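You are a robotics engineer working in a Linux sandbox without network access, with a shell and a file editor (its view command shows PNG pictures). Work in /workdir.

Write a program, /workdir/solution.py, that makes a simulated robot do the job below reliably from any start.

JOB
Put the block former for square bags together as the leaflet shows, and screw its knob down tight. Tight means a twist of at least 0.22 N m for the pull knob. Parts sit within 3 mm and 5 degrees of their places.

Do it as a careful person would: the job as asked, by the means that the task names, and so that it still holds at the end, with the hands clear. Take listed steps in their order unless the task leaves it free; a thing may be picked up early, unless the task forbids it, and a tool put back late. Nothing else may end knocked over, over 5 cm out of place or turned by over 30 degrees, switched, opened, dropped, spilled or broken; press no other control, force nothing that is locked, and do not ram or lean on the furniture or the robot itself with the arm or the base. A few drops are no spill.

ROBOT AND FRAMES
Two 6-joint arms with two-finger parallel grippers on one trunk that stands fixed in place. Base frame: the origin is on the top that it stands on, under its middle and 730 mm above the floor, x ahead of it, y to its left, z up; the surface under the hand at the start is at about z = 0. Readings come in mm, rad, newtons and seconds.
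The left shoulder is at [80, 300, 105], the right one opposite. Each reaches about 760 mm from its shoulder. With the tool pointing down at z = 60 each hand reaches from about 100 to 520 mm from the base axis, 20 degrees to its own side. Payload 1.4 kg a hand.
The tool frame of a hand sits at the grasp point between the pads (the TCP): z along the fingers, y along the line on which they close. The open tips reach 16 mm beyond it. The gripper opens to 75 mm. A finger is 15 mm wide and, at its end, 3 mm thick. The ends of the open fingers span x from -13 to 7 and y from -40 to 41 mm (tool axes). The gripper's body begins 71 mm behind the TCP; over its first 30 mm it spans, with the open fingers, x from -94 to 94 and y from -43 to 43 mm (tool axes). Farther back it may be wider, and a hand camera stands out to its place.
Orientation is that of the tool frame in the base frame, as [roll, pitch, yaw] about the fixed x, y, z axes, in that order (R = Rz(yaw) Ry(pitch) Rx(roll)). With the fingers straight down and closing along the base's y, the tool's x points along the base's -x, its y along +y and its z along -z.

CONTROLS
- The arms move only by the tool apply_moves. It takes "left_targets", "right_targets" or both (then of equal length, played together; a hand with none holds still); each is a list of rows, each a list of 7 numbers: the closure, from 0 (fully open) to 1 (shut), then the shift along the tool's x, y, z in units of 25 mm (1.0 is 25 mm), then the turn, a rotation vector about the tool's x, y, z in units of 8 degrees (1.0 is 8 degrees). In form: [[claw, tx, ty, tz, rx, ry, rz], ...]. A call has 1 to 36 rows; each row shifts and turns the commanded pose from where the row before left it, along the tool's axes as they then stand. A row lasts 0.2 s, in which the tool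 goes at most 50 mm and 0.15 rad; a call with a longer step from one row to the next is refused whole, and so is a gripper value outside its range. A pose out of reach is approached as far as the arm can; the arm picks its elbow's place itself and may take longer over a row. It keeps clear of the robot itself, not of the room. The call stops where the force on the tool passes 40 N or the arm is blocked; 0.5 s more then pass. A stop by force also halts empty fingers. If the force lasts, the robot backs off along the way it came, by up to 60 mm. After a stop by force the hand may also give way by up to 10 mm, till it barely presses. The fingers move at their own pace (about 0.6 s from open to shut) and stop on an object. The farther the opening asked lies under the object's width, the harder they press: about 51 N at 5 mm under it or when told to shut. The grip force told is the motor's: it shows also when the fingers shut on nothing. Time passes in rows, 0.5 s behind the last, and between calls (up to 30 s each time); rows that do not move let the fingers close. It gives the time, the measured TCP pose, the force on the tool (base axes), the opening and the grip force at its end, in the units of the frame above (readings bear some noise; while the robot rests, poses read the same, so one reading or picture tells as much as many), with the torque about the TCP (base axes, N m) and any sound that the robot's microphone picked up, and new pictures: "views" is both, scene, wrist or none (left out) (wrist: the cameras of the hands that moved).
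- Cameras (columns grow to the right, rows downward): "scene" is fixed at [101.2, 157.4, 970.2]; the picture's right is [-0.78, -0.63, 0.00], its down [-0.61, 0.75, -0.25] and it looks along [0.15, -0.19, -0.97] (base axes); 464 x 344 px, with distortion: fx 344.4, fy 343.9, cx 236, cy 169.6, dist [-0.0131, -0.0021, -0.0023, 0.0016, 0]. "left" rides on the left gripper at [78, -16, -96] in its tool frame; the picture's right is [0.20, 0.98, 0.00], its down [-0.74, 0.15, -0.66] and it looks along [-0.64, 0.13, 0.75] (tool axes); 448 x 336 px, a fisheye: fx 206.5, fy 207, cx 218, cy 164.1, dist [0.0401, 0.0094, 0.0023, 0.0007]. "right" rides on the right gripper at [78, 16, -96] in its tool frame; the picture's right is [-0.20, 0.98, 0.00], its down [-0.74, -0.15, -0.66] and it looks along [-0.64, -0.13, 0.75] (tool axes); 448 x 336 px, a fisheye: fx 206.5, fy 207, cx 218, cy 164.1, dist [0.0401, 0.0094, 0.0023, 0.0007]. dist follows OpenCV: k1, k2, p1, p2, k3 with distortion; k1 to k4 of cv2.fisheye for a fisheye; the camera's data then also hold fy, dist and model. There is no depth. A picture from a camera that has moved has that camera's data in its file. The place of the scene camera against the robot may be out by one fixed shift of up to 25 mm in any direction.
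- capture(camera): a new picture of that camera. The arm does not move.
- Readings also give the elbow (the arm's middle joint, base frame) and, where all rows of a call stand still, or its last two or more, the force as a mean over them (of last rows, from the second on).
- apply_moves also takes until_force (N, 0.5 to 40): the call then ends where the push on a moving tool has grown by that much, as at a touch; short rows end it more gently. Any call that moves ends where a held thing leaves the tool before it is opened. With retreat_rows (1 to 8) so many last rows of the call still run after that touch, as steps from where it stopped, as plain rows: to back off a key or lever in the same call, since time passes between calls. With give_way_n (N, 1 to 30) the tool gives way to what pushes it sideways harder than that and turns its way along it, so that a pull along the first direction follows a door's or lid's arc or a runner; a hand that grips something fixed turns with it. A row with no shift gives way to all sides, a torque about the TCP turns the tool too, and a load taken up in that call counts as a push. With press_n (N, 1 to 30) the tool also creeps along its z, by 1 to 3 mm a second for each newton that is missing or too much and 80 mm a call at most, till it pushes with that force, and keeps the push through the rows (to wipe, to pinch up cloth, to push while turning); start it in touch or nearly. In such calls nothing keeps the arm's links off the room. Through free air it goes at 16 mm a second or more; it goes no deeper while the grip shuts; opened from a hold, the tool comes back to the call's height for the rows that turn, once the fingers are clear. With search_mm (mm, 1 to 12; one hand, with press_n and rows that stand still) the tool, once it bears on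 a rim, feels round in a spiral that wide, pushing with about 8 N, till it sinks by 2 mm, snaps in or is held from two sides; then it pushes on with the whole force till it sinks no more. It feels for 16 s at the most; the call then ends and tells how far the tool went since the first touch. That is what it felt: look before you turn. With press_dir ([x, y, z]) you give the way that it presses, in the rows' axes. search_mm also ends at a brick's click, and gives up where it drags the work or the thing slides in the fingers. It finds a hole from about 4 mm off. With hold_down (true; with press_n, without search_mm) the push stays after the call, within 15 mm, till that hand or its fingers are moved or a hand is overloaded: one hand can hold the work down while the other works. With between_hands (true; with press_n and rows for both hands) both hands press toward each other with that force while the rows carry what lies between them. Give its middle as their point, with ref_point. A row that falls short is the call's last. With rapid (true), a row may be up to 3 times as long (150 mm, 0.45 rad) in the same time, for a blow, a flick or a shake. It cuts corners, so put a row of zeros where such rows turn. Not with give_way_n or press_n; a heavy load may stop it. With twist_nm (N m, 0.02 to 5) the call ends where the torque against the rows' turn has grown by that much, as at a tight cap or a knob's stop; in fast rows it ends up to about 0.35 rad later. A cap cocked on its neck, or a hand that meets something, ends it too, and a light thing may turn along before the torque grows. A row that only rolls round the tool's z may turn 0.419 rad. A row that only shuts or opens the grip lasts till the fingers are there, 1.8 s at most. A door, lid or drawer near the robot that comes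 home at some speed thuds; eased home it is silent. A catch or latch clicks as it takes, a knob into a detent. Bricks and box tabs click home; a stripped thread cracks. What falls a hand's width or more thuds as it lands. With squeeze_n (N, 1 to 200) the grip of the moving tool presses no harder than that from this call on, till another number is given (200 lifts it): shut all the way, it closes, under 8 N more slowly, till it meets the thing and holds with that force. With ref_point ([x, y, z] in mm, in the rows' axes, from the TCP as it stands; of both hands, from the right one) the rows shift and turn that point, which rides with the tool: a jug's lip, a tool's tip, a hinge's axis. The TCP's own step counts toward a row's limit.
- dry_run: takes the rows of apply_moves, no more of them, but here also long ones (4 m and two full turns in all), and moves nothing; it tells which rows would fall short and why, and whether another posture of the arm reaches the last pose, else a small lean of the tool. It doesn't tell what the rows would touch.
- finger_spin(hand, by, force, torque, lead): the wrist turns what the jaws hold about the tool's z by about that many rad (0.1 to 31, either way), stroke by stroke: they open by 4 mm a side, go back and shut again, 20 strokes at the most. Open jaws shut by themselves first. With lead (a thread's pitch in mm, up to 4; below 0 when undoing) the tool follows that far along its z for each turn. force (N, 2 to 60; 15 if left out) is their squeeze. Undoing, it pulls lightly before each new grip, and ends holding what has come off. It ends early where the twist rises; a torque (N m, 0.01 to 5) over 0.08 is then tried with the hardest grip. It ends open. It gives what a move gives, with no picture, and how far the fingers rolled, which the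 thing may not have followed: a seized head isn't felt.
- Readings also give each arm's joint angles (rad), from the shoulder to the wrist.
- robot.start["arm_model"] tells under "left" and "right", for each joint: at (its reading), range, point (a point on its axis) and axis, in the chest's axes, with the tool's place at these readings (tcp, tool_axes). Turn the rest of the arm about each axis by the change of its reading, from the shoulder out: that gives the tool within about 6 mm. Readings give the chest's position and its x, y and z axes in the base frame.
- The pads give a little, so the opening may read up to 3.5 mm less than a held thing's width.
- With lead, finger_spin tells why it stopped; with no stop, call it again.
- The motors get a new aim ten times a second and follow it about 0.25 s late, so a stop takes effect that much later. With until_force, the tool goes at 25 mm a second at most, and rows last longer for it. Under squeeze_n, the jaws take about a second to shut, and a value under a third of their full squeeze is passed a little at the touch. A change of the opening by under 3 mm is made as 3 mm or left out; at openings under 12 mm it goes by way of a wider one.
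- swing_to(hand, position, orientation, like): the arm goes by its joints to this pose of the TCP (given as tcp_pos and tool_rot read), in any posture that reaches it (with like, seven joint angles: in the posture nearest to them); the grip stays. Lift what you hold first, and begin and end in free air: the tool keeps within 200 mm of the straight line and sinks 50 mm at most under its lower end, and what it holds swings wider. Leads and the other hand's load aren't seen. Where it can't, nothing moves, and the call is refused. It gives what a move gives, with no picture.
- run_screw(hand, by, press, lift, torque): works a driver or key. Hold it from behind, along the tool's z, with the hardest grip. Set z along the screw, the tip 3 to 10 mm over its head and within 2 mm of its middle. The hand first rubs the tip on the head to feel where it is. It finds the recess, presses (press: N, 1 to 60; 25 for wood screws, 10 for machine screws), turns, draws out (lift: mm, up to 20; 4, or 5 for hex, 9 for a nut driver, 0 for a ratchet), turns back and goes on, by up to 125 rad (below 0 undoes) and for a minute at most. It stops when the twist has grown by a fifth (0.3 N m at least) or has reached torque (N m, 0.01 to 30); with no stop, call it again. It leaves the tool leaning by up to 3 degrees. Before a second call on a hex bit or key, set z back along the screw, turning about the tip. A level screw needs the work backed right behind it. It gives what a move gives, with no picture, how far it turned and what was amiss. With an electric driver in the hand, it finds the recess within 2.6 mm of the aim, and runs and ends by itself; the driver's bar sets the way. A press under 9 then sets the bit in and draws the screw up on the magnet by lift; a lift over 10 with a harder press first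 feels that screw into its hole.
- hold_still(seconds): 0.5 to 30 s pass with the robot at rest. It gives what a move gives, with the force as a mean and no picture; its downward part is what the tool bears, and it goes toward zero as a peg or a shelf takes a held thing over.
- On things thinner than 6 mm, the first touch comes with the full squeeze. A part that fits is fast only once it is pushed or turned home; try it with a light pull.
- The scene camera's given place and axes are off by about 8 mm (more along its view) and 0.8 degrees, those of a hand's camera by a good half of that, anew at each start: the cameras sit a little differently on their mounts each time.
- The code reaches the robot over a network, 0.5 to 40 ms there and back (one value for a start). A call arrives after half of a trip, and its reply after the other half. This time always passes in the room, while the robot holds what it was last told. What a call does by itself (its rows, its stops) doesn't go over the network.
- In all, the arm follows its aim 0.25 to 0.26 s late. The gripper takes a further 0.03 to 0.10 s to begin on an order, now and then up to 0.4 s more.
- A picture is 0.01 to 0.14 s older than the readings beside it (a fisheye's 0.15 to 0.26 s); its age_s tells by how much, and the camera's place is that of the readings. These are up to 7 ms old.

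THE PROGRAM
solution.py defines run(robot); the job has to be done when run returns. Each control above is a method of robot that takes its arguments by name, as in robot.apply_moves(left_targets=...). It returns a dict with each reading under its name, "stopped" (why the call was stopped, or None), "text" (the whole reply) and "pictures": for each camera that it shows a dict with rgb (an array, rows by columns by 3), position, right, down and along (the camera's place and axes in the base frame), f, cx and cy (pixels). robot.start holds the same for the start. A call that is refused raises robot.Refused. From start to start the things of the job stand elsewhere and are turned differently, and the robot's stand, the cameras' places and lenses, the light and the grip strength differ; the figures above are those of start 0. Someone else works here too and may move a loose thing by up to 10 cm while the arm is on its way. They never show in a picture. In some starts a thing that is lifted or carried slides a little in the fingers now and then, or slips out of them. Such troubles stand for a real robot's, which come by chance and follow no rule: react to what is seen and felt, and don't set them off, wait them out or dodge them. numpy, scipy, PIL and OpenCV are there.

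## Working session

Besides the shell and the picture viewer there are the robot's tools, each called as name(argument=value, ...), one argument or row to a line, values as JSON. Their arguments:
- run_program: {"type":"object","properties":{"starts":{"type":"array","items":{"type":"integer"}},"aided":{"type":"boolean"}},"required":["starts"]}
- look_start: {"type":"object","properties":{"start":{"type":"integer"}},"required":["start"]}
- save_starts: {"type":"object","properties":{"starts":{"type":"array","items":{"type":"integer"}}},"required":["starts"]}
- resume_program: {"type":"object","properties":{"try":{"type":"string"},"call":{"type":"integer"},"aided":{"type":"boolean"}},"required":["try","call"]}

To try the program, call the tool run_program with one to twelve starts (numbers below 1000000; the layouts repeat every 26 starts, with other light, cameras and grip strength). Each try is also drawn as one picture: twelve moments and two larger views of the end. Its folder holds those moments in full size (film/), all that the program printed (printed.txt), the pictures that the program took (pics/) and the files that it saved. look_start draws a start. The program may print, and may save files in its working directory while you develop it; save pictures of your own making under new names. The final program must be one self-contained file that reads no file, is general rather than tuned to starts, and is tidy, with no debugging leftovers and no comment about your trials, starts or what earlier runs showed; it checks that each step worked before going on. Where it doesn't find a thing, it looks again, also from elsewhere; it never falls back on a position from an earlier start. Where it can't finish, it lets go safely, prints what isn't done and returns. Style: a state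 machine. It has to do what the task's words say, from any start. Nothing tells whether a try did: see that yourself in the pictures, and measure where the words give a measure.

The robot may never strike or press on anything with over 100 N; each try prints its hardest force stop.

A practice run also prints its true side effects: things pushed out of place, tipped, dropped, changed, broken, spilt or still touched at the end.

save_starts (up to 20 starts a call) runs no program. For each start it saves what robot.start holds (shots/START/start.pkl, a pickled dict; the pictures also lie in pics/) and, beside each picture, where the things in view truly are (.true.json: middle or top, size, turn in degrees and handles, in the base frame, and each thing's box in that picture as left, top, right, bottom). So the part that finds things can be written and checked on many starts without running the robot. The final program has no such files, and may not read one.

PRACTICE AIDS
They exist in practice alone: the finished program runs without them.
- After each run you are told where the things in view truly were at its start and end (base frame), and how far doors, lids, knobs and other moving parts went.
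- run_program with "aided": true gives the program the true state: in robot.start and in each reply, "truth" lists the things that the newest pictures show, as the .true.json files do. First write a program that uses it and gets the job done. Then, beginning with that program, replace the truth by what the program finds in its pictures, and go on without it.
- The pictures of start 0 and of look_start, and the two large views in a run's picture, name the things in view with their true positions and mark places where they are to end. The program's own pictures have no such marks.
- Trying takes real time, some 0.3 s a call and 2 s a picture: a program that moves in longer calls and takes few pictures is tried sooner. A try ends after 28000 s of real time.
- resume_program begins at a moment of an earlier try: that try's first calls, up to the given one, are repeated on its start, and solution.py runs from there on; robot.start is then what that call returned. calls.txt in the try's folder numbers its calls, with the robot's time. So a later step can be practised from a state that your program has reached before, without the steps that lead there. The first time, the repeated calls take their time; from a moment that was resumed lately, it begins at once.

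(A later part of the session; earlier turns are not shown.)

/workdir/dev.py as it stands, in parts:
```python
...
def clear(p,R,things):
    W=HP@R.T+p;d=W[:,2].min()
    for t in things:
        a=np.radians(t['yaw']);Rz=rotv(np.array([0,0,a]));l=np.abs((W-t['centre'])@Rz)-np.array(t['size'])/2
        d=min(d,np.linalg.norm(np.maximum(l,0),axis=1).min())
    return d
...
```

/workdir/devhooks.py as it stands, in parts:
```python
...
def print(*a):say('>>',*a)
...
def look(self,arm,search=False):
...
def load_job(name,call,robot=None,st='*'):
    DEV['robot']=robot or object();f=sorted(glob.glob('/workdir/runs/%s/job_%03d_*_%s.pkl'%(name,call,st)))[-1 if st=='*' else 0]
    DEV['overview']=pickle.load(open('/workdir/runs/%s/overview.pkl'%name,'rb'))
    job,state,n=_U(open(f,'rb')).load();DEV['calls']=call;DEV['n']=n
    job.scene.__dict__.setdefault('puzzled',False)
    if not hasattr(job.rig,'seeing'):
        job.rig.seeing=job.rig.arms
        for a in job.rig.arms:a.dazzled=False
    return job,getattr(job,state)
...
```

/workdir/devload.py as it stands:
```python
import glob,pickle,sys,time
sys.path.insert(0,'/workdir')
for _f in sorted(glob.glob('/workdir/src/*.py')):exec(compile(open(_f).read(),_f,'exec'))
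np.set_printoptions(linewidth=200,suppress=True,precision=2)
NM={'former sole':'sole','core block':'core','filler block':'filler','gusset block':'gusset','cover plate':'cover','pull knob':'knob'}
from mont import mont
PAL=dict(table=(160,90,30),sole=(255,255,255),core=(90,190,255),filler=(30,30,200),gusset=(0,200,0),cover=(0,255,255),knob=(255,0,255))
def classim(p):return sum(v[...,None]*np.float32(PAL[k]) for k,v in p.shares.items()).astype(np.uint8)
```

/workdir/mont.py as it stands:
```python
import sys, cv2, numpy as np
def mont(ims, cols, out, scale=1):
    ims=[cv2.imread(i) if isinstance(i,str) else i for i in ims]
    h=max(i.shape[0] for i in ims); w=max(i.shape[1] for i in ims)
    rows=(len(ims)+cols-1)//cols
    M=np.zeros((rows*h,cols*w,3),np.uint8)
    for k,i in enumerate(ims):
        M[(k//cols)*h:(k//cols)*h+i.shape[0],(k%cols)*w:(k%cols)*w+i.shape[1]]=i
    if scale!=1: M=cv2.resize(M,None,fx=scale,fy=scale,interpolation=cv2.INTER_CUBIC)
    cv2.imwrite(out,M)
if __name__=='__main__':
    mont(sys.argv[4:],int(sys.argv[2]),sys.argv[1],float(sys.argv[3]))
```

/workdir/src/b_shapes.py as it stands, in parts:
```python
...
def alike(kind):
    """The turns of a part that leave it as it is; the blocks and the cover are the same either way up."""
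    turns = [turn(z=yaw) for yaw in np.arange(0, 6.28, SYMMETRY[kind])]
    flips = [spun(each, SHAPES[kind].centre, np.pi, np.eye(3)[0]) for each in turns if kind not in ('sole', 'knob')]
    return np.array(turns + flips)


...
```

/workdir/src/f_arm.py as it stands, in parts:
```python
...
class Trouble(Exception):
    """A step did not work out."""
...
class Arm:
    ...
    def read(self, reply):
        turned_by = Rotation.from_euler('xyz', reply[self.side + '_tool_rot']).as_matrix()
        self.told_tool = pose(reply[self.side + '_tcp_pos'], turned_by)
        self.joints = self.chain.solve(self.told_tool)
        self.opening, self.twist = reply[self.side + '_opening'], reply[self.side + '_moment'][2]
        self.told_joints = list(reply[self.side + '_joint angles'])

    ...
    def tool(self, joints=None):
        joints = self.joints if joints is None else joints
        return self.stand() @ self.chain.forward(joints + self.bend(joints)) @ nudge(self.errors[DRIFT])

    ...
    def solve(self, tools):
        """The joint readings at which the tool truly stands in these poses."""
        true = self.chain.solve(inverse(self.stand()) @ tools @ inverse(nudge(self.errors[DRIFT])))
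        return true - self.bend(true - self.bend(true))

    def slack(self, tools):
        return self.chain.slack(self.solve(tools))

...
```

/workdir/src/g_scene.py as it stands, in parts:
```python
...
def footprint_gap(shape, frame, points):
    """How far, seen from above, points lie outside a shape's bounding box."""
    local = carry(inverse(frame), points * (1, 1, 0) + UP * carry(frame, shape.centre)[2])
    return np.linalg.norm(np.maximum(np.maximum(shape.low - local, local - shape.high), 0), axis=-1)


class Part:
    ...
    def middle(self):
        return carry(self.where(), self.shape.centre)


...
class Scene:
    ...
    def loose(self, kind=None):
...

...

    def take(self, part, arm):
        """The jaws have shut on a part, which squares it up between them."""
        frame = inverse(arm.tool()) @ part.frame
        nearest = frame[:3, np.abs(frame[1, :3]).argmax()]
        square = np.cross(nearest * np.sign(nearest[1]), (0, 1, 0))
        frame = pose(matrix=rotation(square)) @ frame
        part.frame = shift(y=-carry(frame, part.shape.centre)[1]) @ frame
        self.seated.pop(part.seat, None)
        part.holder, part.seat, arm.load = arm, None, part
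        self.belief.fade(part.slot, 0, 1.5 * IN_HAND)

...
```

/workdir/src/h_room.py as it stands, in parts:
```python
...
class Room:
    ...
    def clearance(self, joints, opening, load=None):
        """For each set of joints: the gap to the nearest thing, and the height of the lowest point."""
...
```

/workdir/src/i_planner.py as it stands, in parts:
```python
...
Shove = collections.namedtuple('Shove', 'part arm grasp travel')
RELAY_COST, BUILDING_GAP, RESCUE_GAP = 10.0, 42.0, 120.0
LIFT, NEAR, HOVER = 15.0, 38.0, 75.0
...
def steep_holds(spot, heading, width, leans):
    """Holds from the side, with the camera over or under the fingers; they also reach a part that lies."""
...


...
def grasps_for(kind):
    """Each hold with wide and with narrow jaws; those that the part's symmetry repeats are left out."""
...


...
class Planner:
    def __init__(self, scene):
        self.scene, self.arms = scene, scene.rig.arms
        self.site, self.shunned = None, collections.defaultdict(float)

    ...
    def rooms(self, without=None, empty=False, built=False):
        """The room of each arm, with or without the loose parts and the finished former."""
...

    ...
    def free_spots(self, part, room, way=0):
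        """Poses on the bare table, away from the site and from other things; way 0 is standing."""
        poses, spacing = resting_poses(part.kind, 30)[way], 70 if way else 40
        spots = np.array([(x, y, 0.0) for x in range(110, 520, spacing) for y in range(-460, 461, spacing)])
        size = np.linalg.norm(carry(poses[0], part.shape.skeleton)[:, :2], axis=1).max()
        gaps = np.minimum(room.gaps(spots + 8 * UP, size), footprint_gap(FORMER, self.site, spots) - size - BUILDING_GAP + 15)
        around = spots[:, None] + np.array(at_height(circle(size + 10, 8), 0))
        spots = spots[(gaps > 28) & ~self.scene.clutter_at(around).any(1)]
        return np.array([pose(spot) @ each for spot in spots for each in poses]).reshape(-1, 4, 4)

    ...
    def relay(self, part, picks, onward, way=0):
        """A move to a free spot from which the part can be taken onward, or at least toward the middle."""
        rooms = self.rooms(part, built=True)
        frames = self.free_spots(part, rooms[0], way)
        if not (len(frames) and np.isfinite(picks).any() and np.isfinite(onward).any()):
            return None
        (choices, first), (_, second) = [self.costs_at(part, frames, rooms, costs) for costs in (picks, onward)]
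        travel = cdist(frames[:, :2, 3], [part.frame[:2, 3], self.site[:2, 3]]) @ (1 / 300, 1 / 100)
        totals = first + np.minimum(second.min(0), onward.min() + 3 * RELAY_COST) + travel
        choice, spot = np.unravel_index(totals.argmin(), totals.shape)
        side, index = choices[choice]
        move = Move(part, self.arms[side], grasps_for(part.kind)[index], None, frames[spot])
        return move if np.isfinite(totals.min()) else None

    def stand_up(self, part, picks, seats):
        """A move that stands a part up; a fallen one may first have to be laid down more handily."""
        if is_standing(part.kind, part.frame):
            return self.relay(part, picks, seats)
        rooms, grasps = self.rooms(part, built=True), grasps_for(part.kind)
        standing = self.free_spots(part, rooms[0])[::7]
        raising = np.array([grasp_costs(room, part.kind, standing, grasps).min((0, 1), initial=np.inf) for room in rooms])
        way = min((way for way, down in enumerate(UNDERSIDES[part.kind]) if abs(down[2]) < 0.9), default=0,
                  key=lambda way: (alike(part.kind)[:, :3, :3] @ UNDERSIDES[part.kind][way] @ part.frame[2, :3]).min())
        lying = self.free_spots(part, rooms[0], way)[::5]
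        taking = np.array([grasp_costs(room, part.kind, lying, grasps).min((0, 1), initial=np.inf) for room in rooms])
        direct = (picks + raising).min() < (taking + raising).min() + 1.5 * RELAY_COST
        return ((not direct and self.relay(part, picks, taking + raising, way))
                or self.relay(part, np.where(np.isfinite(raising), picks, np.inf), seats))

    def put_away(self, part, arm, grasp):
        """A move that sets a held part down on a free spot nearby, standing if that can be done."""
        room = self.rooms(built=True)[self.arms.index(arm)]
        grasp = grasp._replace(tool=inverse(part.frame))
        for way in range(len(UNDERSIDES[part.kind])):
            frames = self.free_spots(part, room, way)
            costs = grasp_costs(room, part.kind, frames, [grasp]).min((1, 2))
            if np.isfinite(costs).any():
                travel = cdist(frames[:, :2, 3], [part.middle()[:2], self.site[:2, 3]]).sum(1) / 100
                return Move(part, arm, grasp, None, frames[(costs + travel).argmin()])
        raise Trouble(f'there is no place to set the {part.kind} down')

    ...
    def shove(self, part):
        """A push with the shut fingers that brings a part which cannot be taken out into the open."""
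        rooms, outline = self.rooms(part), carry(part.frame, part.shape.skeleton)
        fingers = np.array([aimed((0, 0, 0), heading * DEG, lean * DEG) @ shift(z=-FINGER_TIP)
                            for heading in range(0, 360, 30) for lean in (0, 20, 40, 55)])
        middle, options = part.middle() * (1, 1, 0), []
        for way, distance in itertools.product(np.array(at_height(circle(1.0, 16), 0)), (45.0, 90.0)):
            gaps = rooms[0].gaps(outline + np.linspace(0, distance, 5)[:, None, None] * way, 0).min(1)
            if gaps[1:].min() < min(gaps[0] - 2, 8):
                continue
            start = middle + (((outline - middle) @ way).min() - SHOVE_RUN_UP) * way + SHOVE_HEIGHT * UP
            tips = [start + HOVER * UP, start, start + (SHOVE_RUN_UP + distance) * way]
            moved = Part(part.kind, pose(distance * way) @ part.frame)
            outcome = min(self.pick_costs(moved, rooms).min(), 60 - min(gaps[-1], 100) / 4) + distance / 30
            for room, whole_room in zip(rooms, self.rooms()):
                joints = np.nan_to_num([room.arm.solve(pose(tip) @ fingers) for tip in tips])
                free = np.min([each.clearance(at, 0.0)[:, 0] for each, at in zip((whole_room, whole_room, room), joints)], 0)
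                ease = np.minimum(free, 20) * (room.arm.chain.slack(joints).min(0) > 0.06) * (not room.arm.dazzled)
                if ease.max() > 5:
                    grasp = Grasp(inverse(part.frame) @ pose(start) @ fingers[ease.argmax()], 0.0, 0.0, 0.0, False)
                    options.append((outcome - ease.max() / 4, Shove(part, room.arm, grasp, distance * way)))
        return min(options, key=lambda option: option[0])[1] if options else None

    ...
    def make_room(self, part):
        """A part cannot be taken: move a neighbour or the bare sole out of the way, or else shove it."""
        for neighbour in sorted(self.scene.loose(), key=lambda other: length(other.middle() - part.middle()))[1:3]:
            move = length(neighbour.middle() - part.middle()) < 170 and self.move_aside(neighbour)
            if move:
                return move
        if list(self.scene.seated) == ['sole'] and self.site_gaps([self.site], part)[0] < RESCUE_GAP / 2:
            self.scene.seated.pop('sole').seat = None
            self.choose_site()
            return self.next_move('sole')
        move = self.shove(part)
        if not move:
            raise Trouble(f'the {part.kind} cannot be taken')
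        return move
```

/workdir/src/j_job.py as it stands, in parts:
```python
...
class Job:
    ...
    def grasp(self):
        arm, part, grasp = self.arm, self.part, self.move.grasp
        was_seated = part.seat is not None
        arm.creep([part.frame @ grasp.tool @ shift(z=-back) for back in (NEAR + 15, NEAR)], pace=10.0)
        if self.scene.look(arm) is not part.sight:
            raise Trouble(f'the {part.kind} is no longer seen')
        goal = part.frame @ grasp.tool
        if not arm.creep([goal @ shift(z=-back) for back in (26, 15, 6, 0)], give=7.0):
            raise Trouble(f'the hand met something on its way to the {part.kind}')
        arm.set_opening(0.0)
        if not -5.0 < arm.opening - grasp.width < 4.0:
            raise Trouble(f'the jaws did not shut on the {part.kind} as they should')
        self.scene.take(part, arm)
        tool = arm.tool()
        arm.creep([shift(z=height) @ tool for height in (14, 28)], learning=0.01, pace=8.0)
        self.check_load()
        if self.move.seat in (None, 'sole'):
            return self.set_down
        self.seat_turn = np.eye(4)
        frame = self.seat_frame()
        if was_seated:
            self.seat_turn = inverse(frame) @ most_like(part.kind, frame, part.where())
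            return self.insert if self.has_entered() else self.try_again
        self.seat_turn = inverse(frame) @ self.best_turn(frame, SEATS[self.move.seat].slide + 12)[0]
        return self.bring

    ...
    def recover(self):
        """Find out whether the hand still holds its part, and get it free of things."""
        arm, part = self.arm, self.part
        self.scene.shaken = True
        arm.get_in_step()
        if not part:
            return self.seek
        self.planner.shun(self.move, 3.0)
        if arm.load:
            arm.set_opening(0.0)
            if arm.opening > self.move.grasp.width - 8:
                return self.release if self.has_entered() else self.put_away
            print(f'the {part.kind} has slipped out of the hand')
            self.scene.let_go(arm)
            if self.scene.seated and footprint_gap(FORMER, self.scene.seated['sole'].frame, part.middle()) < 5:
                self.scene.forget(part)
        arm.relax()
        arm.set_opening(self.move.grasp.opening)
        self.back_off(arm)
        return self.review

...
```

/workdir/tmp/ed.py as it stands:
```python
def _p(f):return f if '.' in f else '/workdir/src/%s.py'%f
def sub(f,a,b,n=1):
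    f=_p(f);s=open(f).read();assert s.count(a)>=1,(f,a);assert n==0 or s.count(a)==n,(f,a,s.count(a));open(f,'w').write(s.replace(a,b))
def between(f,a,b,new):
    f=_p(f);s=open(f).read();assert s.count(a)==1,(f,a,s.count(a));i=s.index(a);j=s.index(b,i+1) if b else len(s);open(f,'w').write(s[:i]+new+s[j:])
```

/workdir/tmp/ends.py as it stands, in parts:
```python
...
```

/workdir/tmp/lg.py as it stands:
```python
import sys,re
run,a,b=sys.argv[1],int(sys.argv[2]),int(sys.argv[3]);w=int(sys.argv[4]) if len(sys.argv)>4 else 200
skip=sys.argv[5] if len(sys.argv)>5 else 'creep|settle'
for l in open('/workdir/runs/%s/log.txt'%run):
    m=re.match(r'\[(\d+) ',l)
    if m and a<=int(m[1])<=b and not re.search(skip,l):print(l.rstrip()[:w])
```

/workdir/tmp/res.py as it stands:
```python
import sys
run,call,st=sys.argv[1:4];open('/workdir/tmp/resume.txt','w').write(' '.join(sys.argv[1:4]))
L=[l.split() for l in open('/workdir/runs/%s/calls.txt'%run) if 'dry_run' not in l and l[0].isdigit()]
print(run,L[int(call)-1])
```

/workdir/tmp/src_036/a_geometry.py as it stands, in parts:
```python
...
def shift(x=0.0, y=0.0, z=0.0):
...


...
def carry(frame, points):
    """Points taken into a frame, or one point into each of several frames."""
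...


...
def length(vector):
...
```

```bash
cd /workdir && sed -n 140,260p src/f_arm.py; cat src/c_kinematics.py
```

```text
            if reply['stopped'] or 'out of reach' in reply['text']:
                self.command, self.in_step = self.told_tool, False
                raise Stopped(f"the {self.side} arm stopped: {reply['stopped'] or 'out of reach'}")
        return reply

    def follow(self, path, pace=30.0, **options):
        """Take the command through these joint angles, with the slow wrist joints a little ahead."""
        marks = [self.chain.solve(self.command)]
        for joints in path + path[-1:]:
            marks += self.waypoints(marks[-1], joints, pace)
        ahead = marks[1:] + SLOWNESS * np.clip(np.diff(marks, axis=0), -0.03, 0.03)
        low, high = self.chain.limits.T
        rows = []
        for tool in self.chain.forward(np.clip(ahead, low + 0.01, high - 0.01)):
            rows.append(self.row(step_between(self.command, tool)))
            self.command = tool
        return self.send(rows, **options)

    def glide(self, goal, way, learning, pace, run_up=None):
        """Command each joint as far beyond its goal as friction held it back before; way 0 leaves it at rest."""
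        resting = (self.chain.solve(self.command) + self.joints + self.lead.mean(0)) / 2
        path = [] if run_up is None else [goal - run_up + self.lead_for(-way)] * 2 + [goal - run_up + self.lead_for(way)]
        self.follow([np.where(way == 0, resting, joints) for joints in path + [goal + self.lead_for(way)]], pace)
        self.lead[(way > 0).astype(int), np.arange(6)] += np.clip(goal - self.joints, -learning, learning) * (way != 0)
        np.clip(self.lead, FRICTION_LEAD - 0.05, FRICTION_LEAD + 0.05, out=self.lead)

    def miss(self, goal, point):
        """How far, in mm, a point of the tool is from its goal; height and turn count for less."""
        tool = self.tool()
        off = carry(tool, point) - carry(goal, point)
        return max(length(off[:2]), abs(off[2]) / 2, length(step_between(tool, goal)[3:]) / DEG / 1.5)

    def settle(self, goal, tolerance, point):
        """Come down to a pose exactly: joints stick, so each try repeats the same short run from above."""
        joints = self.solve(goal)
        if self.chain.slack(joints) < 0.005:
            raise Trouble(f'a pose is out of reach for the {self.side} arm')
        run_up = 4 * (joints - self.solve(shift(z=2.5) @ goal))
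        way = np.where(run_up < 0, -1, 1)
        for attempt in range(9):
            miss = self.miss(goal, point)
            if miss < tolerance * (1 + attempt / 8):
                return
            if miss > 6 and attempt > 2:
                self.lead[:] = FRICTION_LEAD
                raise Trouble(f'the {self.side} arm does not come to rest where it should')
            wrong = np.abs(joints - self.joints) > JOINT_TOLERANCE
            wrong[1:4] = True
            self.glide(joints, way * wrong, 0.02, 6.0, way * np.maximum(np.abs(run_up), RUN_UP))

    def creep(self, poses, point=np.zeros(3), give=np.inf, learning=0.004, pace=6.0):
        """Go through poses one by one; False if something held the hand back by more than it may give."""
        course = carry(poses[-1], point) - carry(self.tool(), point)
        before = self.joints
        for goal in poses:
            joints = self.eased(goal)
            step, error = joints - before, joints - self.joints
            way = np.where(np.abs(step) > 0.005, np.sign(step), np.sign(error) * (np.abs(error) > 0.005))
            self.glide(joints, way, learning, pace)
            before = joints
            if (carry(goal, point) - carry(self.tool(), point)) @ course > give * length(course):
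                return False
        return True

    def sweep(self, poses, push=0.0, **options):
        """Go through closely spaced poses in one run, pushing straight down with so many newtons."""
        joints = self.solve(np.array(poses))
        if not (self.chain.slack(joints) > 0).all():
            raise Trouble(f'a pose is out of reach for the {self.side} arm')
        heights = self.chain.forward(joints[-1] + 1e-3 * np.eye(7, 6))[:, 2, 3]
        way = np.clip(np.gradient(joints, axis=0) / 0.004, -1, 1)
        friction = self.lead.mean(0) + way * (self.lead[1] - self.lead[0]) / 2
        self.follow(list(joints + friction - push * (heights[:6] - heights[6]) / STIFFNESS)[1:], 24.0, **options)

    def can_reach(self, tool):
        """Ask the robot whether it would go straight to a pose, or shy away from its own body."""
        row = self.row(step_between(self.command, self.chain.forward(self.solve(tool))))
        return 'fall short' not in self.rig.robot.dry_run(**{self.side + '_targets': [row]})['text']

    def relax(self):
        """Stop pushing against whatever the hand has met."""
        self.follow([self.joints + self.lead.mean(0)])

    def set_opening(self, opening, **options):
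        self.closure = 1 - opening / FULL_OPENING
        self.send([self.row()] * 2, **options)

    def picture(self):
        return self.send([self.row()], views='wrist')['pictures'][self.side]

    def get_in_step(self):
        """After a stop the command is only roughly known; in free air, set it anew."""
        if not self.in_step:
            angles = Rotation.from_matrix(self.told_tool[:3, :3]).as_euler('xyz')
            self.command, self.in_step = self.told_tool, True
            self.rig.call('swing_to', hand=self.side, position=self.command[:3, 3].tolist(),
                          orientation=angles.tolist(), like=self.told_joints)


class Rig:
    def __init__(self, robot):
        self.robot, self.belief = robot, Belief()
        self.arms = [Arm(self, side) for side in ('left', 'right')]
        self.arms[0].other, self.arms[1].other = self.arms[::-1]
        self.seeing = [arm for arm in self.arms if not arm.dazzled]

    def call(self, control, **arguments):
        try:
            reply = getattr(self.robot, control)(**arguments)
        except self.robot.Refused as refusal:
            raise Trouble(f'{control} was refused: {refusal}') from refusal
        for arm in self.arms:
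            arm.read(reply)
        return reply
# ----------------------------------------------------------------------------
# Kinematics of one arm, as its motors read it; every function takes batches
# ----------------------------------------------------------------------------
MOVING_JOINTS = [0, 1, 3, 4, 5, 6]
FINGERS_DOWN = np.diag([-1.0, 1.0, -1.0])


def about(axis, angles):
    angles = np.asarray(angles, float)
    result = np.zeros(angles.shape + (3, 3))
    a, b = (axis + 1) % 3, (axis + 2) % 3
    result[..., axis, axis] = 1
    result[..., a, a] = result[..., b, b] = np.cos(angles)
    result[..., b, a] = np.sin(angles)
    result[..., a, b] = -np.sin(angles)
    return result


def aimed(position, heading, lean):
    """A tool pose with level jaws, whose fingers lean from straight down toward the heading."""
    return pose(position, about(2, heading) @ about(1, -lean) @ FINGERS_DOWN)


class Chain:
    """Base turn, three parallel hinges, a side swing and a roll, measured from the arm model."""

    def __init__(self, model, chest):
        at = np.array(model['at'])[MOVING_JOINTS]
        points = np.array(model['point'])[MOVING_JOINTS] + chest
        axes = np.array(model['axis'])[MOVING_JOINTS]
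        self.limits = np.array(model['range'])[MOVING_JOINTS]
        self.sign = -np.sign(axes[0, 2])
        self.base = points[0] * (1, 1, 0)
        wrist = points[5] + axes[5] * ((points[4] - points[5]) @ axes[5])
        heading = about(2, -self.sign * at[0])
        spots = [self.base, points[1], points[2], points[3], wrist]
        hinges = np.r_[0, np.cumsum(at[1:4])]
        self.links = np.array([(heading @ about(1, hinge)).T @ (end - start) * (1, 0, 1)
                               for hinge, start, end in zip(hinges, spots, spots[1:])])
        self.slants = np.arctan2(self.links[1:3, 0], self.links[1:3, 2])
        self.straight = self.slants[0] - self.slants[1]
        self.reach = np.zeros(3)
        self.reach = self.forward(at)[:3, :3].T @ (np.array(model['tcp']) + chest - wrist)

    def frames(self, joints):
        """Places of shoulder, elbow, wrist hinge and wrist centre; axes of the swung link and the tool."""
        joints = np.asarray(joints, float)
        heading = about(2, -self.sign * joints[..., 0])
        hinges = np.cumsum(joints[..., 1:4], -1)
        spots = [self.base + heading @ self.links[0]]
        for index in range(3):
            spots.append(spots[-1] + (heading @ about(1, hinges[..., index])) @ self.links[index + 1])
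        swung = heading @ about(1, hinges[..., 2] - np.pi) @ about(0, self.sign * (joints[..., 4] - np.pi / 2))
        return spots, swung, swung @ about(2, self.sign * joints[..., 5]) @ FINGERS_DOWN

    def forward(self, joints):
        spots, _, tool = self.frames(joints)
        result = np.zeros(tool.shape[:-2] + (4, 4))
        result[..., :3, :3], result[..., :3, 3], result[..., 3, 3] = tool, spots[3] + tool @ self.reach, 1
        return result

    def solve(self, tools):
        """Joint angles for tool poses, whatever the joints' limits; NaN where out of reach."""
        tools = np.asarray(tools, float)
        wrist = tools[..., :3, 3] - tools[..., :3, :3] @ self.reach - self.base
        heading = np.arctan2(wrist[..., 1], wrist[..., 0])
        rest = about(2, -heading) @ tools[..., :3, :3] @ FINGERS_DOWN
        swing = np.arcsin(np.clip(-rest[..., 1, 2], -1, 1))
        last = np.arctan2(rest[..., 0, 2], rest[..., 2, 2]) + np.pi
        roll = np.arctan2(rest[..., 1, 0], rest[..., 1, 1])
        hinge = (about(2, -heading) @ wrist[..., None])[..., 0] - about(1, last) @ self.links[3] - self.links[0]
        span = np.hypot(hinge[..., 0], hinge[..., 2])
        upper, fore = np.linalg.norm(self.links[1:3], axis=1)
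        with np.errstate(invalid='ignore'):
            bend = np.arccos((span ** 2 - upper ** 2 - fore ** 2) / (2 * upper * fore))
        first = (np.arctan2(hinge[..., 0], hinge[..., 2]) - self.slants[0]
                 - np.arctan2(fore * np.sin(bend), upper + fore * np.cos(bend)))
        second = bend + self.straight
        return np.stack([-self.sign * heading, first, second, wrap(last - first - second),
                         np.pi / 2 + self.sign * swing, self.sign * roll], -1)

    def slack(self, joints):
        """How far, in rad, the nearest joint is from an end of its range; a nearly straight elbow has little left."""
        room = np.minimum(joints - self.limits[:, 0], self.limits[:, 1] - joints).min(-1)
        room = np.minimum(room, (joints[..., 2] - self.straight) ** 2 / 3)
        return np.where(np.isnan(room), -1.0, room)

    def gravity(self, joints):
        """Rough torques of the arm's own weight about its joints, in N m."""
        (shoulder, elbow, hinge, wrist), swung, tool = self.frames(joints)
        lumps = [(1.2, (shoulder + elbow) / 2), (1.0, (elbow + hinge) / 2), (0.85, wrist),
                 (0.7, wrist + tool @ (9.0, 0.0, 70.0))]
        across = about(2, -self.sign * np.asarray(joints)[..., 0])[..., 1]
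        axes = [(shoulder, across, 0), (elbow, across, 1), (hinge, across, 2), (wrist, self.sign * swung[..., 0], 3)]
        torques = [sum((np.cross(centre - point, -9.81e-3 * mass * UP) * axis).sum(-1) for mass, centre in lumps[first:])
                   for point, axis, first in axes]
        return np.stack([0 * torques[0]] + torques + [0 * torques[0]], -1)
```

```bash
cd /workdir && cp -r src tmp/src_043 && python3 - <<'EOF'
exec(open('tmp/ed.py').read())
between('i_planner',"def holds_for(kind):","    if kind == 'cover':",'''def sole_holds():
    """By the stud; a fallen sole also by the upper edge of its plate, to lay it down more handily."""
    holds = [Hold((0, 0, 80), heading, lean, 0, 12.0, abs(lean - 20) / 20, True)
             for heading in (0, 90) for lean in (-15, 0, 12, 25, 37, 50)]
    holds += [Hold((-30 * side, -17, 3), 90 - side * (90 + lean), 0, -side * cant, PLATE_HEIGHT, 10 + abs(cant - 90) / 5)
              for side, lean, cant in itertools.product((1, -1), (0, 15, 30), (90, 100))]
    return holds + steep_holds((0, -8, 75), 90, 12.0, (62, 70, 100))


def holds_for(kind):
    if kind == 'sole':
        return sole_holds()
''')
EOF
cat > tmp/t_sole.py <<'EOF'
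exec(open('/workdir/devload.py').read());exec(open('/workdir/devhooks.py').read())
say=lambda *a:None
P=builtins.print
for call in map(int,sys.argv[2:]):
    job,st=load_job(sys.argv[1],call,st='plan')
    sc,pl=job.scene,job.planner;pl.shunned.clear()
    s=sc.loose('sole')
    if not s:continue
    s=s[0];P(call,s.middle().round(),'stud dir',s.frame[:3,2])
    gr=grasps_for('sole')
    for room in pl.rooms(s):
        arm=room.arm
        for gi,g in enumerate(gr):
            if gi<24 or gi%2:continue
            for al in alike('sole'):
                t=s.frame@al@g.tool
                if t[2,2]>-0.2:continue
                sl=min(arm.slack(t[None])[0],arm.slack((shift(z=15)@t)[None])[0])
                vis=np.array([shift(z=15)@t]+[t@shift(z=-b) for b in (0,NEAR,HOVER)])
                c=room.clearance(np.nan_to_num(arm.solve(vis)),g.opening)
                if sl>-0.1:P('  ',arm.side,gi,'at',t[:3,3].round(),'z',t[:3,2],'x',t[:3,0],'slack %.2f'%sl,c[:,0].round(),c[:,1].round(1))
for g in gr[24:48:2]:P(g.tool[:3,3],g.tool[:3,2],g.tool[:3,0])
EOF
OMP_NUM_THREADS=1 python3 tmp/t_sole.py 043_start127 70 141 350
```

```text
70 [517.  20.  17.] stud dir [ 0.81  0.57 -0.14]
   left 28 at [453.  12.  42.] z [ 0.04 -0.29 -0.95] x [-0.58  0.77 -0.26] slack 0.08 [23. 19. 33. 47.] [37.4 22.4 58.7 94. ]
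   left 30 at [453.  12.  42.] z [ 0.18 -0.19 -0.96] x [-0.58  0.77 -0.26] slack 0.15 [33. 29. 41. 54.] [39.3 24.3 61.  96.7]
   left 32 at [453.  12.  42.] z [ 0.19 -0.48 -0.85] x [-0.55  0.67 -0.5 ] slack 0.40 [20. 14. 22. 25.] [37.3 22.3 54.8 86.4]
   left 34 at [453.  12.  42.] z [ 0.33 -0.38 -0.87] x [-0.55  0.67 -0.5 ] slack 0.47 [29. 24. 29. 30.] [39.6 24.6 57.5 89.5]
   right 26 at [453.  12.  42.] z [ 0.03  0.02 -1.  ] x [-0.58  0.82 -0.01] slack 0.03 [37. 22. 83. 83.] [ 39.8  24.8 321.8 321.8]
   right 30 at [453.  12.  42.] z [ 0.18 -0.19 -0.96] x [-0.58  0.77 -0.26] slack -0.06 [11. 11. 83. 83.] [ 39.   24.  321.8 321.8]
   right 38 at [488. -37.  42.] z [ 0.03  0.02 -1.  ] x [ 0.58 -0.82  0.01] slack 0.02 [46. 40. 83. 83.] [ 40.2  25.2 321.8 321.8]
   right 42 at [488. -37.  42.] z [-0.11  0.23 -0.97] x [ 0.53 -0.81 -0.25] slack -0.09 [36. 29. 83. 83.] [ 39.4  24.4 321.8 321.8]
141 [511.  41.  14.] stud dir [ 0.88  0.45 -0.17]
   left 28 at [447.  42.  41.] z [-0.03 -0.31 -0.95] x [-0.48  0.84 -0.27] slack 0.14 [31. 31. 32. 67.] [36.1 21.1 57.1 92.3]
   left 30 at [447.  42.  41.] z [ 0.13 -0.23 -0.96] x [-0.48  0.84 -0.27] slack 0.24 [32. 32. 31. 67.] [39.  24.  60.6 96.3]
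   left 32 at [447.  42.  41.] z [ 0.1  -0.52 -0.85] x [-0.47  0.73 -0.5 ] slack 0.43 [14. 14. -3. 29.] [36.3 21.3 53.6 84.9]
   left 34 at [447.  42.  41.] z [ 0.25 -0.44 -0.86] x [-0.47  0.73 -0.5 ] slack 0.54 [16. 16. -2. 30.] [38.9 23.9 56.8 88.8]
   left 58 at [523.  47.  20.] z [ 0.01 -0.01 -1.  ] x [0.89 0.45 0.  ] slack -0.03 [ 1. -6. 84. 84.] [ 18.7   3.7 321.3 321.3]
   right 46 at [475. -11.  41.] z [-0.2   0.44 -0.88] x [ 0.32 -0.82 -0.48] slack -0.03 [44. 37. 83. 83.] [ 39.1  24.1 321.4 321.4]
350 [ 489. -109.   15.] stud dir [ 0.99  0.02 -0.16]
   left 34 at [433. -79.  42.] z [ 0.04 -0.5  -0.87] x [-0.09  0.86 -0.5 ] slack 0.14 [81. 66. 99. 85.] [39.7 24.7 57.7 89.8]
   right 24 at [433. -79.  42.] z [-0.16 -0.01 -0.99] x [-0.02  1.   -0.  ] slack 0.08 [53. 53. 55. 76.] [37.8 22.8 60.3 96.8]
   right 26 at [433. -79.  42.] z [ 0.01 -0.   -1.  ] x [-0.02  1.   -0.  ] slack 0.05 [49. 49. 49. 79.] [ 40.2  25.2  63.2 100.2]
   right 30 at [433. -79.  42.] z [ 0.02 -0.26 -0.97] x [-0.06  0.96 -0.26] slack -0.01 [71. 71. 80. 95.] [39.4 24.4 61.1 96.9]
   right 36 at [ 434. -139.   42.] z [-0.16 -0.01 -0.99] x [ 0.02 -1.    0.  ] slack 0.06 [38. 27. 60. 84.] [37.9 22.9 60.4 97. ]
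   right 38 at [ 434. -139.   42.] z [ 0.01 -0.   -1.  ] x [ 0.02 -1.    0.  ] slack 0.33 [37. 22. 60. 79.] [ 40.4  25.4  63.4 100.4]
   right 40 at [ 434. -139.   42.] z [-0.16  0.25 -0.95] x [-0.02 -0.97 -0.25] slack 0.21 [29. 29. 37. 58.] [37.1 22.1 58.4 93.7]
   right 42 at [ 434. -139.   42.] z [ 0.02  0.25 -0.97] x [-0.02 -0.97 -0.25] slack 0.48 [12. 11. 33. 55.] [39.7 24.7 61.5 97.3]
   right 44 at [ 434. -139.   42.] z [-0.15  0.49 -0.86] x [-0.07 -0.87 -0.49] slack 0.34 [28. 28. 30. 34.] [37.2 22.2 54.8 86.5]
   right 46 at [ 434. -139.   42.] z [ 0.03  0.49 -0.87] x [-0.07 -0.87 -0.49] slack 0.61 [10. 10. 13. 32.] [39.8 24.8 57.9 90.2]
[-30. -17.   3.] [ 0.  1. -0.] [-1.  0.  0.]
[-30. -17.   3.] [0.   0.98 0.17] [-1.  0.  0.]
[-30. -17.   3.] [ 0.26  0.97 -0.  ] [-0.97  0.26  0.  ]
[-30. -17.   3.] [0.25 0.95 0.17] [-0.97  0.26  0.  ]
[-30. -17.   3.] [ 0.5   0.87 -0.  ] [-0.87  0.5   0.  ]
[-30. -17.   3.] [0.49 0.85 0.17] [-0.87  0.5   0.  ]
[ 30. -17.   3.] [ 0.  1. -0.] [ 1. -0.  0.]
[ 30. -17.   3.] [0.   0.98 0.17] [ 1. -0.  0.]
[ 30. -17.   3.] [-0.26  0.97 -0.  ] [0.97 0.26 0.  ]
[ 30. -17.   3.] [-0.25  0.95  0.17] [0.97 0.26 0.  ]
[ 30. -17.   3.] [-0.5   0.87 -0.  ] [0.87 0.5  0.  ]
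[ 30. -17.   3.] [-0.49  0.85  0.17] [0.87 0.5  0.  ]
```

```bash
cd /workdir && python3 - <<'EOF'
exec(open('tmp/ed.py').read())
sub('g_scene',"def take(self, part, arm):","def take(self, part, arm, spot):")
sub('g_scene',"The jaws have shut on a part, which squares it up between them.","The jaws have shut on this spot of a part, which squares it up between them.")
sub('g_scene',"shift(y=-carry(frame, part.shape.centre)[1]) @ frame","shift(y=-carry(frame, spot)[1]) @ frame")
sub('j_job',"self.scene.take(part, arm)","self.scene.take(part, arm, grasp.tool[:3, 3])")
sub('j_job',"if arm.opening > self.move.grasp.width - 8:","if arm.opening > max(self.move.grasp.width - 8, 1.5):")
sub('j_job',"""        self.scene.look(arm)
        start, way = part.frame""","""        if self.scene.look(arm) is not part.sight:
            raise Trouble(f'the {part.kind} is not seen where it should be')
        start, way = part.frame""")
sub('i_planner',"self.site, self.shunned = None, collections.defaultdict(float)","self.site, self.cramped, self.shunned = None, None, collections.defaultdict(float)")
sub('i_planner',"""        around = spots[:, None]""","""        if self.cramped is not part and self.cramped in self.scene.loose():
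            gaps = np.minimum(gaps, np.linalg.norm(spots - self.cramped.middle(), axis=1) - ELBOW_ROOM)
        around = spots[:, None]""")
sub('i_planner',"RELAY_COST, BUILDING_GAP, RESCUE_GAP = 10.0, 42.0, 120.0","RELAY_COST, BUILDING_GAP, RESCUE_GAP, ELBOW_ROOM = 10.0, 42.0, 120.0, 170.0")
sub('i_planner',"""or else shove it.\"\"\"
""","""or else shove it.\"\"\"
        self.cramped = part
""")
sub('i_planner',"part.middle()) < 170 and","part.middle()) < ELBOW_ROOM and")
sub('i_planner',"""60 - min(gaps[-1], 100) / 4) + distance / 30""","""60 - min(gaps[-1], 100) / 4 + remoteness / 8) + distance / 30""")
sub('i_planner',"""            outcome = min(""","""            remoteness = length(moved.middle() - self.site[:3, 3])
            outcome = min(""")
sub('/workdir/devhooks.py',"    job.scene.__dict__.setdefault('puzzled',False)\n","    job.scene.__dict__.setdefault('puzzled',False);job.planner.__dict__.setdefault('cramped',None)\n    for k,v in list(job.planner.shunned.items()):\n        if np.size(v)!=len(grasps_for(k[0])):del job.planner.shunned[k]\n")
EOF
cat > tmp/t_plan.py <<'EOF'
exec(open('/workdir/devload.py').read());exec(open('/workdir/devhooks.py').read())
say=lambda *a:None
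P=builtins.print
for call in map(int,sys.argv[2:]):
    job,st=load_job(sys.argv[1],call,st='plan');t=time.time()
    n=st();m=job.move
    P(call,n.__name__,m.part.kind,m.arm.side,m.grasp.tool[:3,3],m.grasp.tool[:3,2],getattr(m,'seat',None),None if getattr(m,'spot',None) is None else (m.spot[:3,3].round(),m.spot[:3,2]),'%.0fs'%(time.time()-t))
EOF
OMP_NUM_THREADS=1 python3 tmp/t_plan.py 043_start127 70 92 141 350; python3 tmp/res.py 043_start127 141 plan; cat tmp/dev_stub.py
```

```text
70 approach sole left [-30. -17.   3.] [ 0.5   0.87 -0.  ] None (array([351., 327.,  26.]), array([-0.49,  0.85, -0.17])) 1s
92 approach sole left [-30. -17.   3.] [ 0.5   0.87 -0.  ] None (array([351., 327.,  26.]), array([-0.49,  0.85, -0.17])) 0s
141 shove sole left [-56.58 -12.97  89.51] [ 0.56  0.81 -0.16] None None 1s
350 approach sole right [ 30. -17.   3.] [-0.26  0.97 -0.  ] None (array([ 421., -407.,   26.]), array([-0.49, -0.85, -0.17])) 0s
043_start127 ['144', '374.1', 's', 'apply_moves']
exec(open('/workdir/devload.py').read())
exec(open('/workdir/devhooks.py').read())
exec(open('/workdir/tmp/exp.py').read())
```

```bash
cd /workdir && python3 - <<'EOF'
exec(open('tmp/ed.py').read())
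sub('i_planner',"""        gaps = np.minimum(room.gaps(spots + 8 * UP, size), footprint_gap(FORMER, self.site, spots) - size - BUILDING_GAP + 15)
""","""        gaps = room.gaps(spots + 8 * UP, size)
        if part.kind != 'sole':
            gaps = np.minimum(gaps, footprint_gap(FORMER, self.site, spots) - size - BUILDING_GAP + 15)
""")
sub('i_planner',"rooms = self.rooms(part, built=True)\n        frames","rooms = self.rooms(part, built=part.kind != 'sole')\n        frames")
sub('i_planner',"rooms, grasps = self.rooms(part, built=True), grasps_for","rooms, grasps = self.rooms(part, built=part.kind != 'sole'), grasps_for")
sub('i_planner',"room = self.rooms(built=True)[","room = self.rooms(built=part.kind != 'sole')[")
EOF
OMP_NUM_THREADS=1 python3 tmp/t_plan.py 043_start127 70 92 141 350
```

```text
70 approach sole left [-30. -17.   3.] [ 0.5   0.87 -0.  ] None (array([197.,  -9.,  26.]), array([ 0.85, -0.49, -0.17])) 1s
92 approach sole left [-30. -17.   3.] [ 0.5   0.87 -0.  ] None (array([289., -93.,  26.]), array([ 0.49,  0.85, -0.17])) 1s
141 approach sole left [-30. -17.   3.] [ 0.26  0.97 -0.  ] None (array([359., -23.,  26.]), array([ 0.49,  0.85, -0.17])) 0s
350 approach sole right [ 30. -17.   3.] [-0.26  0.97 -0.  ] None (array([359.,  13.,  26.]), array([ 0.49, -0.85, -0.17])) 0s
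```

resume_program(
  try="043_start127",
  call=144,
  aided=true,
)

```text
start 127: the program ran to its end; ended at 644 s after 109 calls; force stops 0; side effects: bf sole was dropped, not set down; bf core was dropped, not set down; picture: runs/044_start127/film.png
truly, at the start (base frame, mm): former sole middle [457.0, -149.0, 63.0], turned 110.0 degrees; core block middle [449.0, 142.0, 50.0], turned -168.0 degrees; filler block middle [172.0, 187.0, 50.0], turned -126.0 degrees; gusset block middle [368.0, 210.0, 50.0], turned 119.0 degrees; filler block middle [212.0, -174.0, 50.0], turned -119.0 degrees; gusset block middle [357.0, -226.0, 50.0], turned -102.0 degrees; cover plate middle [283.0, -343.0, 6.0], turned -147.0 degrees; pull knob middle [207.0, 126.0, 18.0], turned -90.0 degrees; leaflet middle [660.0, 56.0, 133.0], turned -93.0 degrees; banded white bag stack middle [660.0, 510.0, 19.0], turned 2.0 degrees
truly, at the end (base frame, mm): former sole middle [273.0, -18.0, 63.0], turned 91.0 degrees; core block middle [110.0, -94.0, 50.0], turned 122.0 degrees; filler block middle [172.0, 187.0, 50.0], turned -126.0 degrees; gusset block middle [373.0, 282.0, 13.0], turned 42.0 degrees; filler block middle [187.0, -176.0, 50.0], turned -124.0 degrees; gusset block middle [357.0, -226.0, 50.0], turned -102.0 degrees; cover plate middle [283.0, -343.0, 6.0], turned -147.0 degrees; pull knob middle [207.0, 126.0, 18.0], turned -90.0 degrees; leaflet middle [660.0, 56.0, 133.0], turned -93.0 degrees
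```

```bash
cd /workdir && python3 tmp/lg.py 044_start127 0 400 220 'creep|settle|STATE' | head -70
```

```text
[141 t0] >> the left hand takes the sole to a free spot
[144 t384] look 34 l sol FAIL s0.23 c0.18 u12, RE sol[503, 45, 15] up[0.0, -1.0, -0.2] s0.78 c0.81 r223
[147 t392] look 35 l sol s0.72 c0.75 u2
[155 t402] look 36 l sol* s0.72 c0.32 u1
[157 t406] look 37 l sol* s0.82 c0.72 u0
[165 t415]   FORGET gusset [374. 205.  50.] None
[165 t415] look 38 l sol s0.73 c0.87 u1, gus FAIL s0.04 c-0.77 u5
[167 t423] look 39 l sol s0.78 c0.91 u3, NEW gus[381, 277, 13] up[-1.0, 0.0, -0.0] s0.82 c0.97 r358
[167 t423] >> the left hand takes the sole to a free spot
[170 t437]   FORGET core [324. 311.  29.] None
[170 t437] look 40 l sol s0.83 c0.89 u3, NEW cor[302, 115, 25] up[-0.0, -1.0, 0.0] s0.88 c0.82 r226
[173 t446] look 41 l cor s0.88 c0.82 u2, sol s0.77 c0.93 u1
[181 t457] look 42 l sol* s0.72 c0.85 u1, cor s0.89 c0.83 u5
[184 t469] look 43 l sol* s0.84 c0.85 u11, gus s0.91 c0.99 u5
[190 t487]   FORGET sole [ 296. -140.   63.] None
[190 t487] look 44 l fil FAIL s0.24 c0.54 u28, sol FAIL s0.21 c-0.45 u33, gus s0.90 c0.98 u4
[190 t487] >> release: the sole is not seen where it was put
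[196 t521] look 45 r fil FAIL s0.25 c0.36 u22, NEW sol[242, -166, 63] up[-0.0, 0.0, 1.0] s0.73 c0.92 r263
[196 t521]   FORGET sole [ 296. -140.   63.] None
[196 t521] >> the right hand takes the core to a free spot
[199 t542] look 46 r cor s0.81 c0.77 u11, RE cor[302, 113, 25] up[-0.0, -1.0, -0.0] s0.81 c0.77 r223
[202 t552] look 47 r cor s0.71 c0.67 u7, kno s0.70 c0.69 u0
[210 t563] look 48 r cor* s0.69 c0.67 u0, kno s0.76 c0.64 u0
[213 t578] look 49 r cor* s0.83 c0.88 u1, fil FAIL s0.15 c0.41 u35, sol FAIL s0.49 c0.75 u3
[221 t588]   FORGET filler [ 208. -179.   50.] None
[221 t588] look 50 r cor s0.83 c0.90 u1, NEW fil[184, -181, 50] up[-0.0, 0.0, 1.0] s0.80 c0.91 r257
[221 t588] >> the right hand takes the sole to its seat
[225 t607] look 51 r fil s0.89 c0.89 u1, sol s0.71 c0.95 u1
[228 t616] look 52 r fil s0.90 c0.92 u5, sol s0.62 c0.95 u1
[236 t626] look 53 r sol* s0.64 c0.94 u1, fil s0.86 c0.92 u7
[238 t632] look 54 r sol* s0.78 c0.96 u1, kno s0.72 c0.83 u0, fil s0.82 c0.92 u3
[246 t644] look 55 r sol= s0.58 c0.95 u1, kno s0.79 c0.86 u0, fil s0.78 c0.92 u2
[246 t644]   MISFIT  | TRUE
[246 t644] >> Not done: the core is not in place; the first filler is not in place; the second filler is not in place; the first gusset is not in place; the second gusset is not in place; the cover is not in place; the k
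[246 t644] real 358 s cpu 87
```

View /workdir/runs/044_start127/film.png

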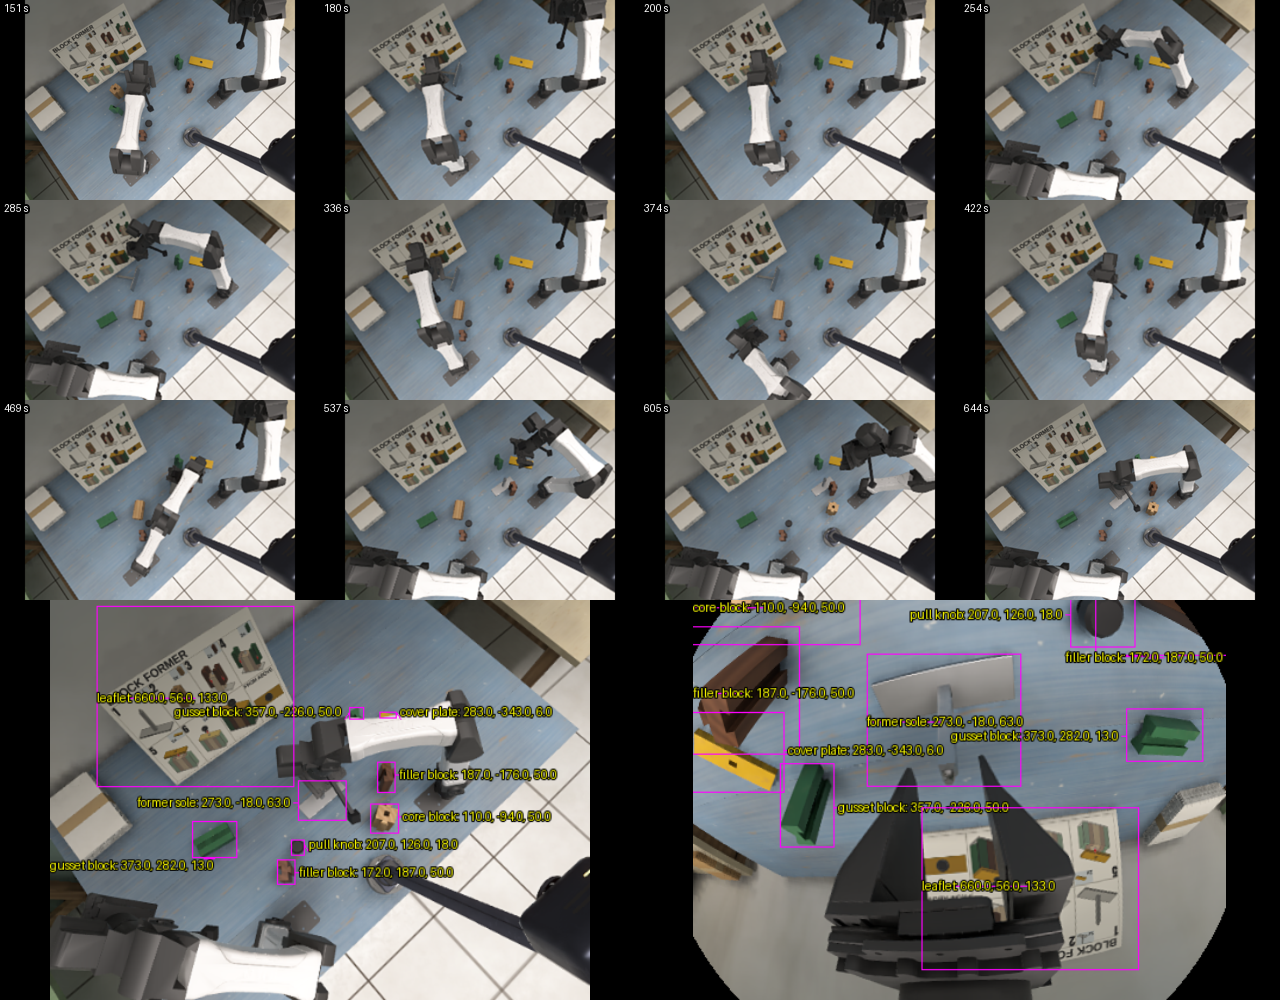

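```bash
cd /workdir && python3 tmp/lg.py 044_start127 176 191 260 'xxx' | head -30; cd runs/044_start127; python3 ../../mont.py /workdir/tmp/m.jpg 3 0.5 dbg_042.jpg dbg_043.jpg dbg_044.jpg
```

```text
[177 t451]   creep True 4 0.6,0.6,-0.7 1,0.3,0.5 -1,0.2,0.6 -0.7,0.4,-1.9
[180 t456]   creep True 2 4.5,2.5,-8.7 3.3,3.6,-5.9
[181 t457] look 42 l sol* s0.72 c0.85 u1, cor s0.89 c0.83 u5
[181 t457] STATE set_down
[184 t469] look 43 l sol* s0.84 c0.85 u11, gus s0.91 c0.99 u5
[185 t475]   creep False 3 20,-101.1,-4.2
[186 t480]   creep True 1 21.6,-100.1,13.5
[186 t480] STATE release
[190 t487]   FORGET sole [ 296. -140.   63.] None
[190 t487] look 44 l fil FAIL s0.24 c0.54 u28, sol FAIL s0.21 c-0.45 u33, gus s0.90 c0.98 u4
[190 t487] >> release: the sole is not seen where it was put
[190 t487] STATE recover
```

View /workdir/tmp/m.jpg

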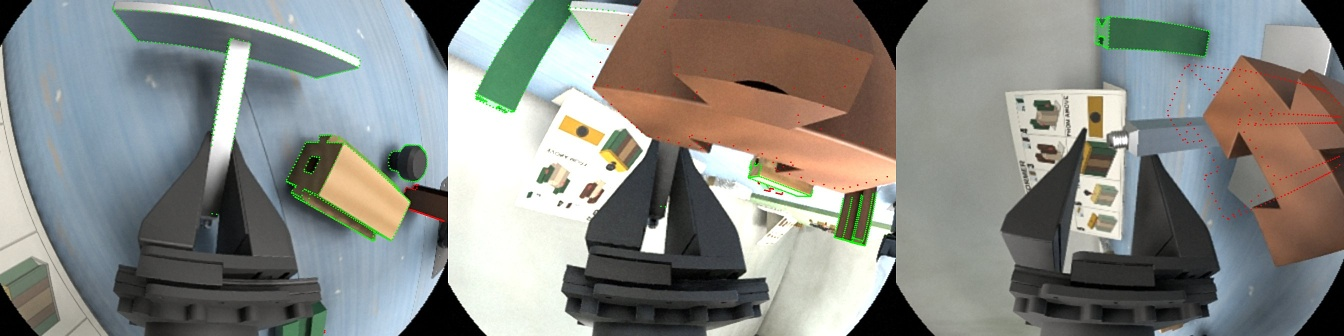

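```bash
cd /workdir && python3 - <<'EOF'
import pickle,numpy as np
np.set_printoptions(linewidth=200,suppress=True,precision=2)
J=pickle.load(open('runs/044_start127/joints.pkl','rb'))
for j in J:
    if 180<=j['call']<=190:print(j['call'],j['side'],j['rows'],j['after'],j['cmd'],j['force'])
EOF
cat > tmp/t.py <<'EOF'
exec(open('/workdir/devload.py').read());exec(open('/workdir/devhooks.py').read())
job,st=load_job('044_start127',181,st='set_down')
builtins.print(job.arm.chain.limits.T, job.move.grasp.tool, job.move.spot, job.part.frame)
EOF
python3 tmp/t.py
```

```text
180 left 4 [0.32 0.74 1.39 1.18 0.96 1.38] [0.32 0.69 1.37 1.2  0.91 1.38] [0.5, 0.5, -7.2]
181 left 1 [0.32 0.74 1.39 1.18 0.96 1.37] [0.32 0.69 1.37 1.2  0.91 1.38] [0.6, 0.0, -6.5]
183 left 51 [1.24 0.89 0.75 1.59 2.35 1.98] [1.24 0.94 0.75 1.53 2.33 2.05] [-2.8, 16.3, 3.0]
184 left 1 [1.24 0.89 0.75 1.59 2.35 1.98] [1.24 0.94 0.75 1.53 2.33 2.05] [-3.6, 16.3, 2.6]
185 left 23 [1.25 0.89 0.75 1.59 2.35 1.98] [1.24 0.95 0.79 1.53 2.28 2.05] [0.4, -0.6, 13.0]
186 left 23 [1.25 0.89 0.76 1.58 2.36 1.99] [1.23 0.99 0.82 1.53 2.26 2.05] [-0.8, -5.4, 21.4]
187 left 4 [1.25 0.88 0.77 1.58 2.36 1.96] [1.25 0.87 0.76 1.53 2.35 1.99] [-1.1, -4.3, 3.5]
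188 left 2 [1.25 0.88 0.78 1.52 2.36 1.97] [1.25 0.87 0.76 1.53 2.35 1.99] [-2.2, 3.8, -2.5]
189 left 15 [ 1.35  0.3   2.14 -0.26  2.59  1.97] [ 1.36  0.29  2.15 -0.3   2.56  1.99] [1.1, -4.6, -0.5]
190 left 1 [ 1.35  0.3   2.14 -0.28  2.57  1.98] [ 1.36  0.29  2.15 -0.3   2.56  1.99] [1.2, -3.9, 0.1]
[[-2.58 -1.54  0.03 -1.54  0.03 -2.06]
 [ 3.02  2.06  3.05  1.54  3.11  2.06]] [[-0.   -1.    0.    0.  ]
 [-0.47  0.    0.88 -8.  ]
 [-0.88  0.   -0.47 75.  ]
 [ 0.    0.    0.    1.  ]] [[ -0.87  -0.5    0.   270.  ]
 [  0.5   -0.87   0.   -20.  ]
 [  0.     0.     1.     0.  ]
 [  0.     0.     0.     1.  ]] [[ 0.   -0.47 -0.88 64.2 ]
 [-1.   -0.01  0.01 -0.25]
 [-0.01  0.88 -0.47 39.18]
 [ 0.    0.    0.    1.  ]]
```

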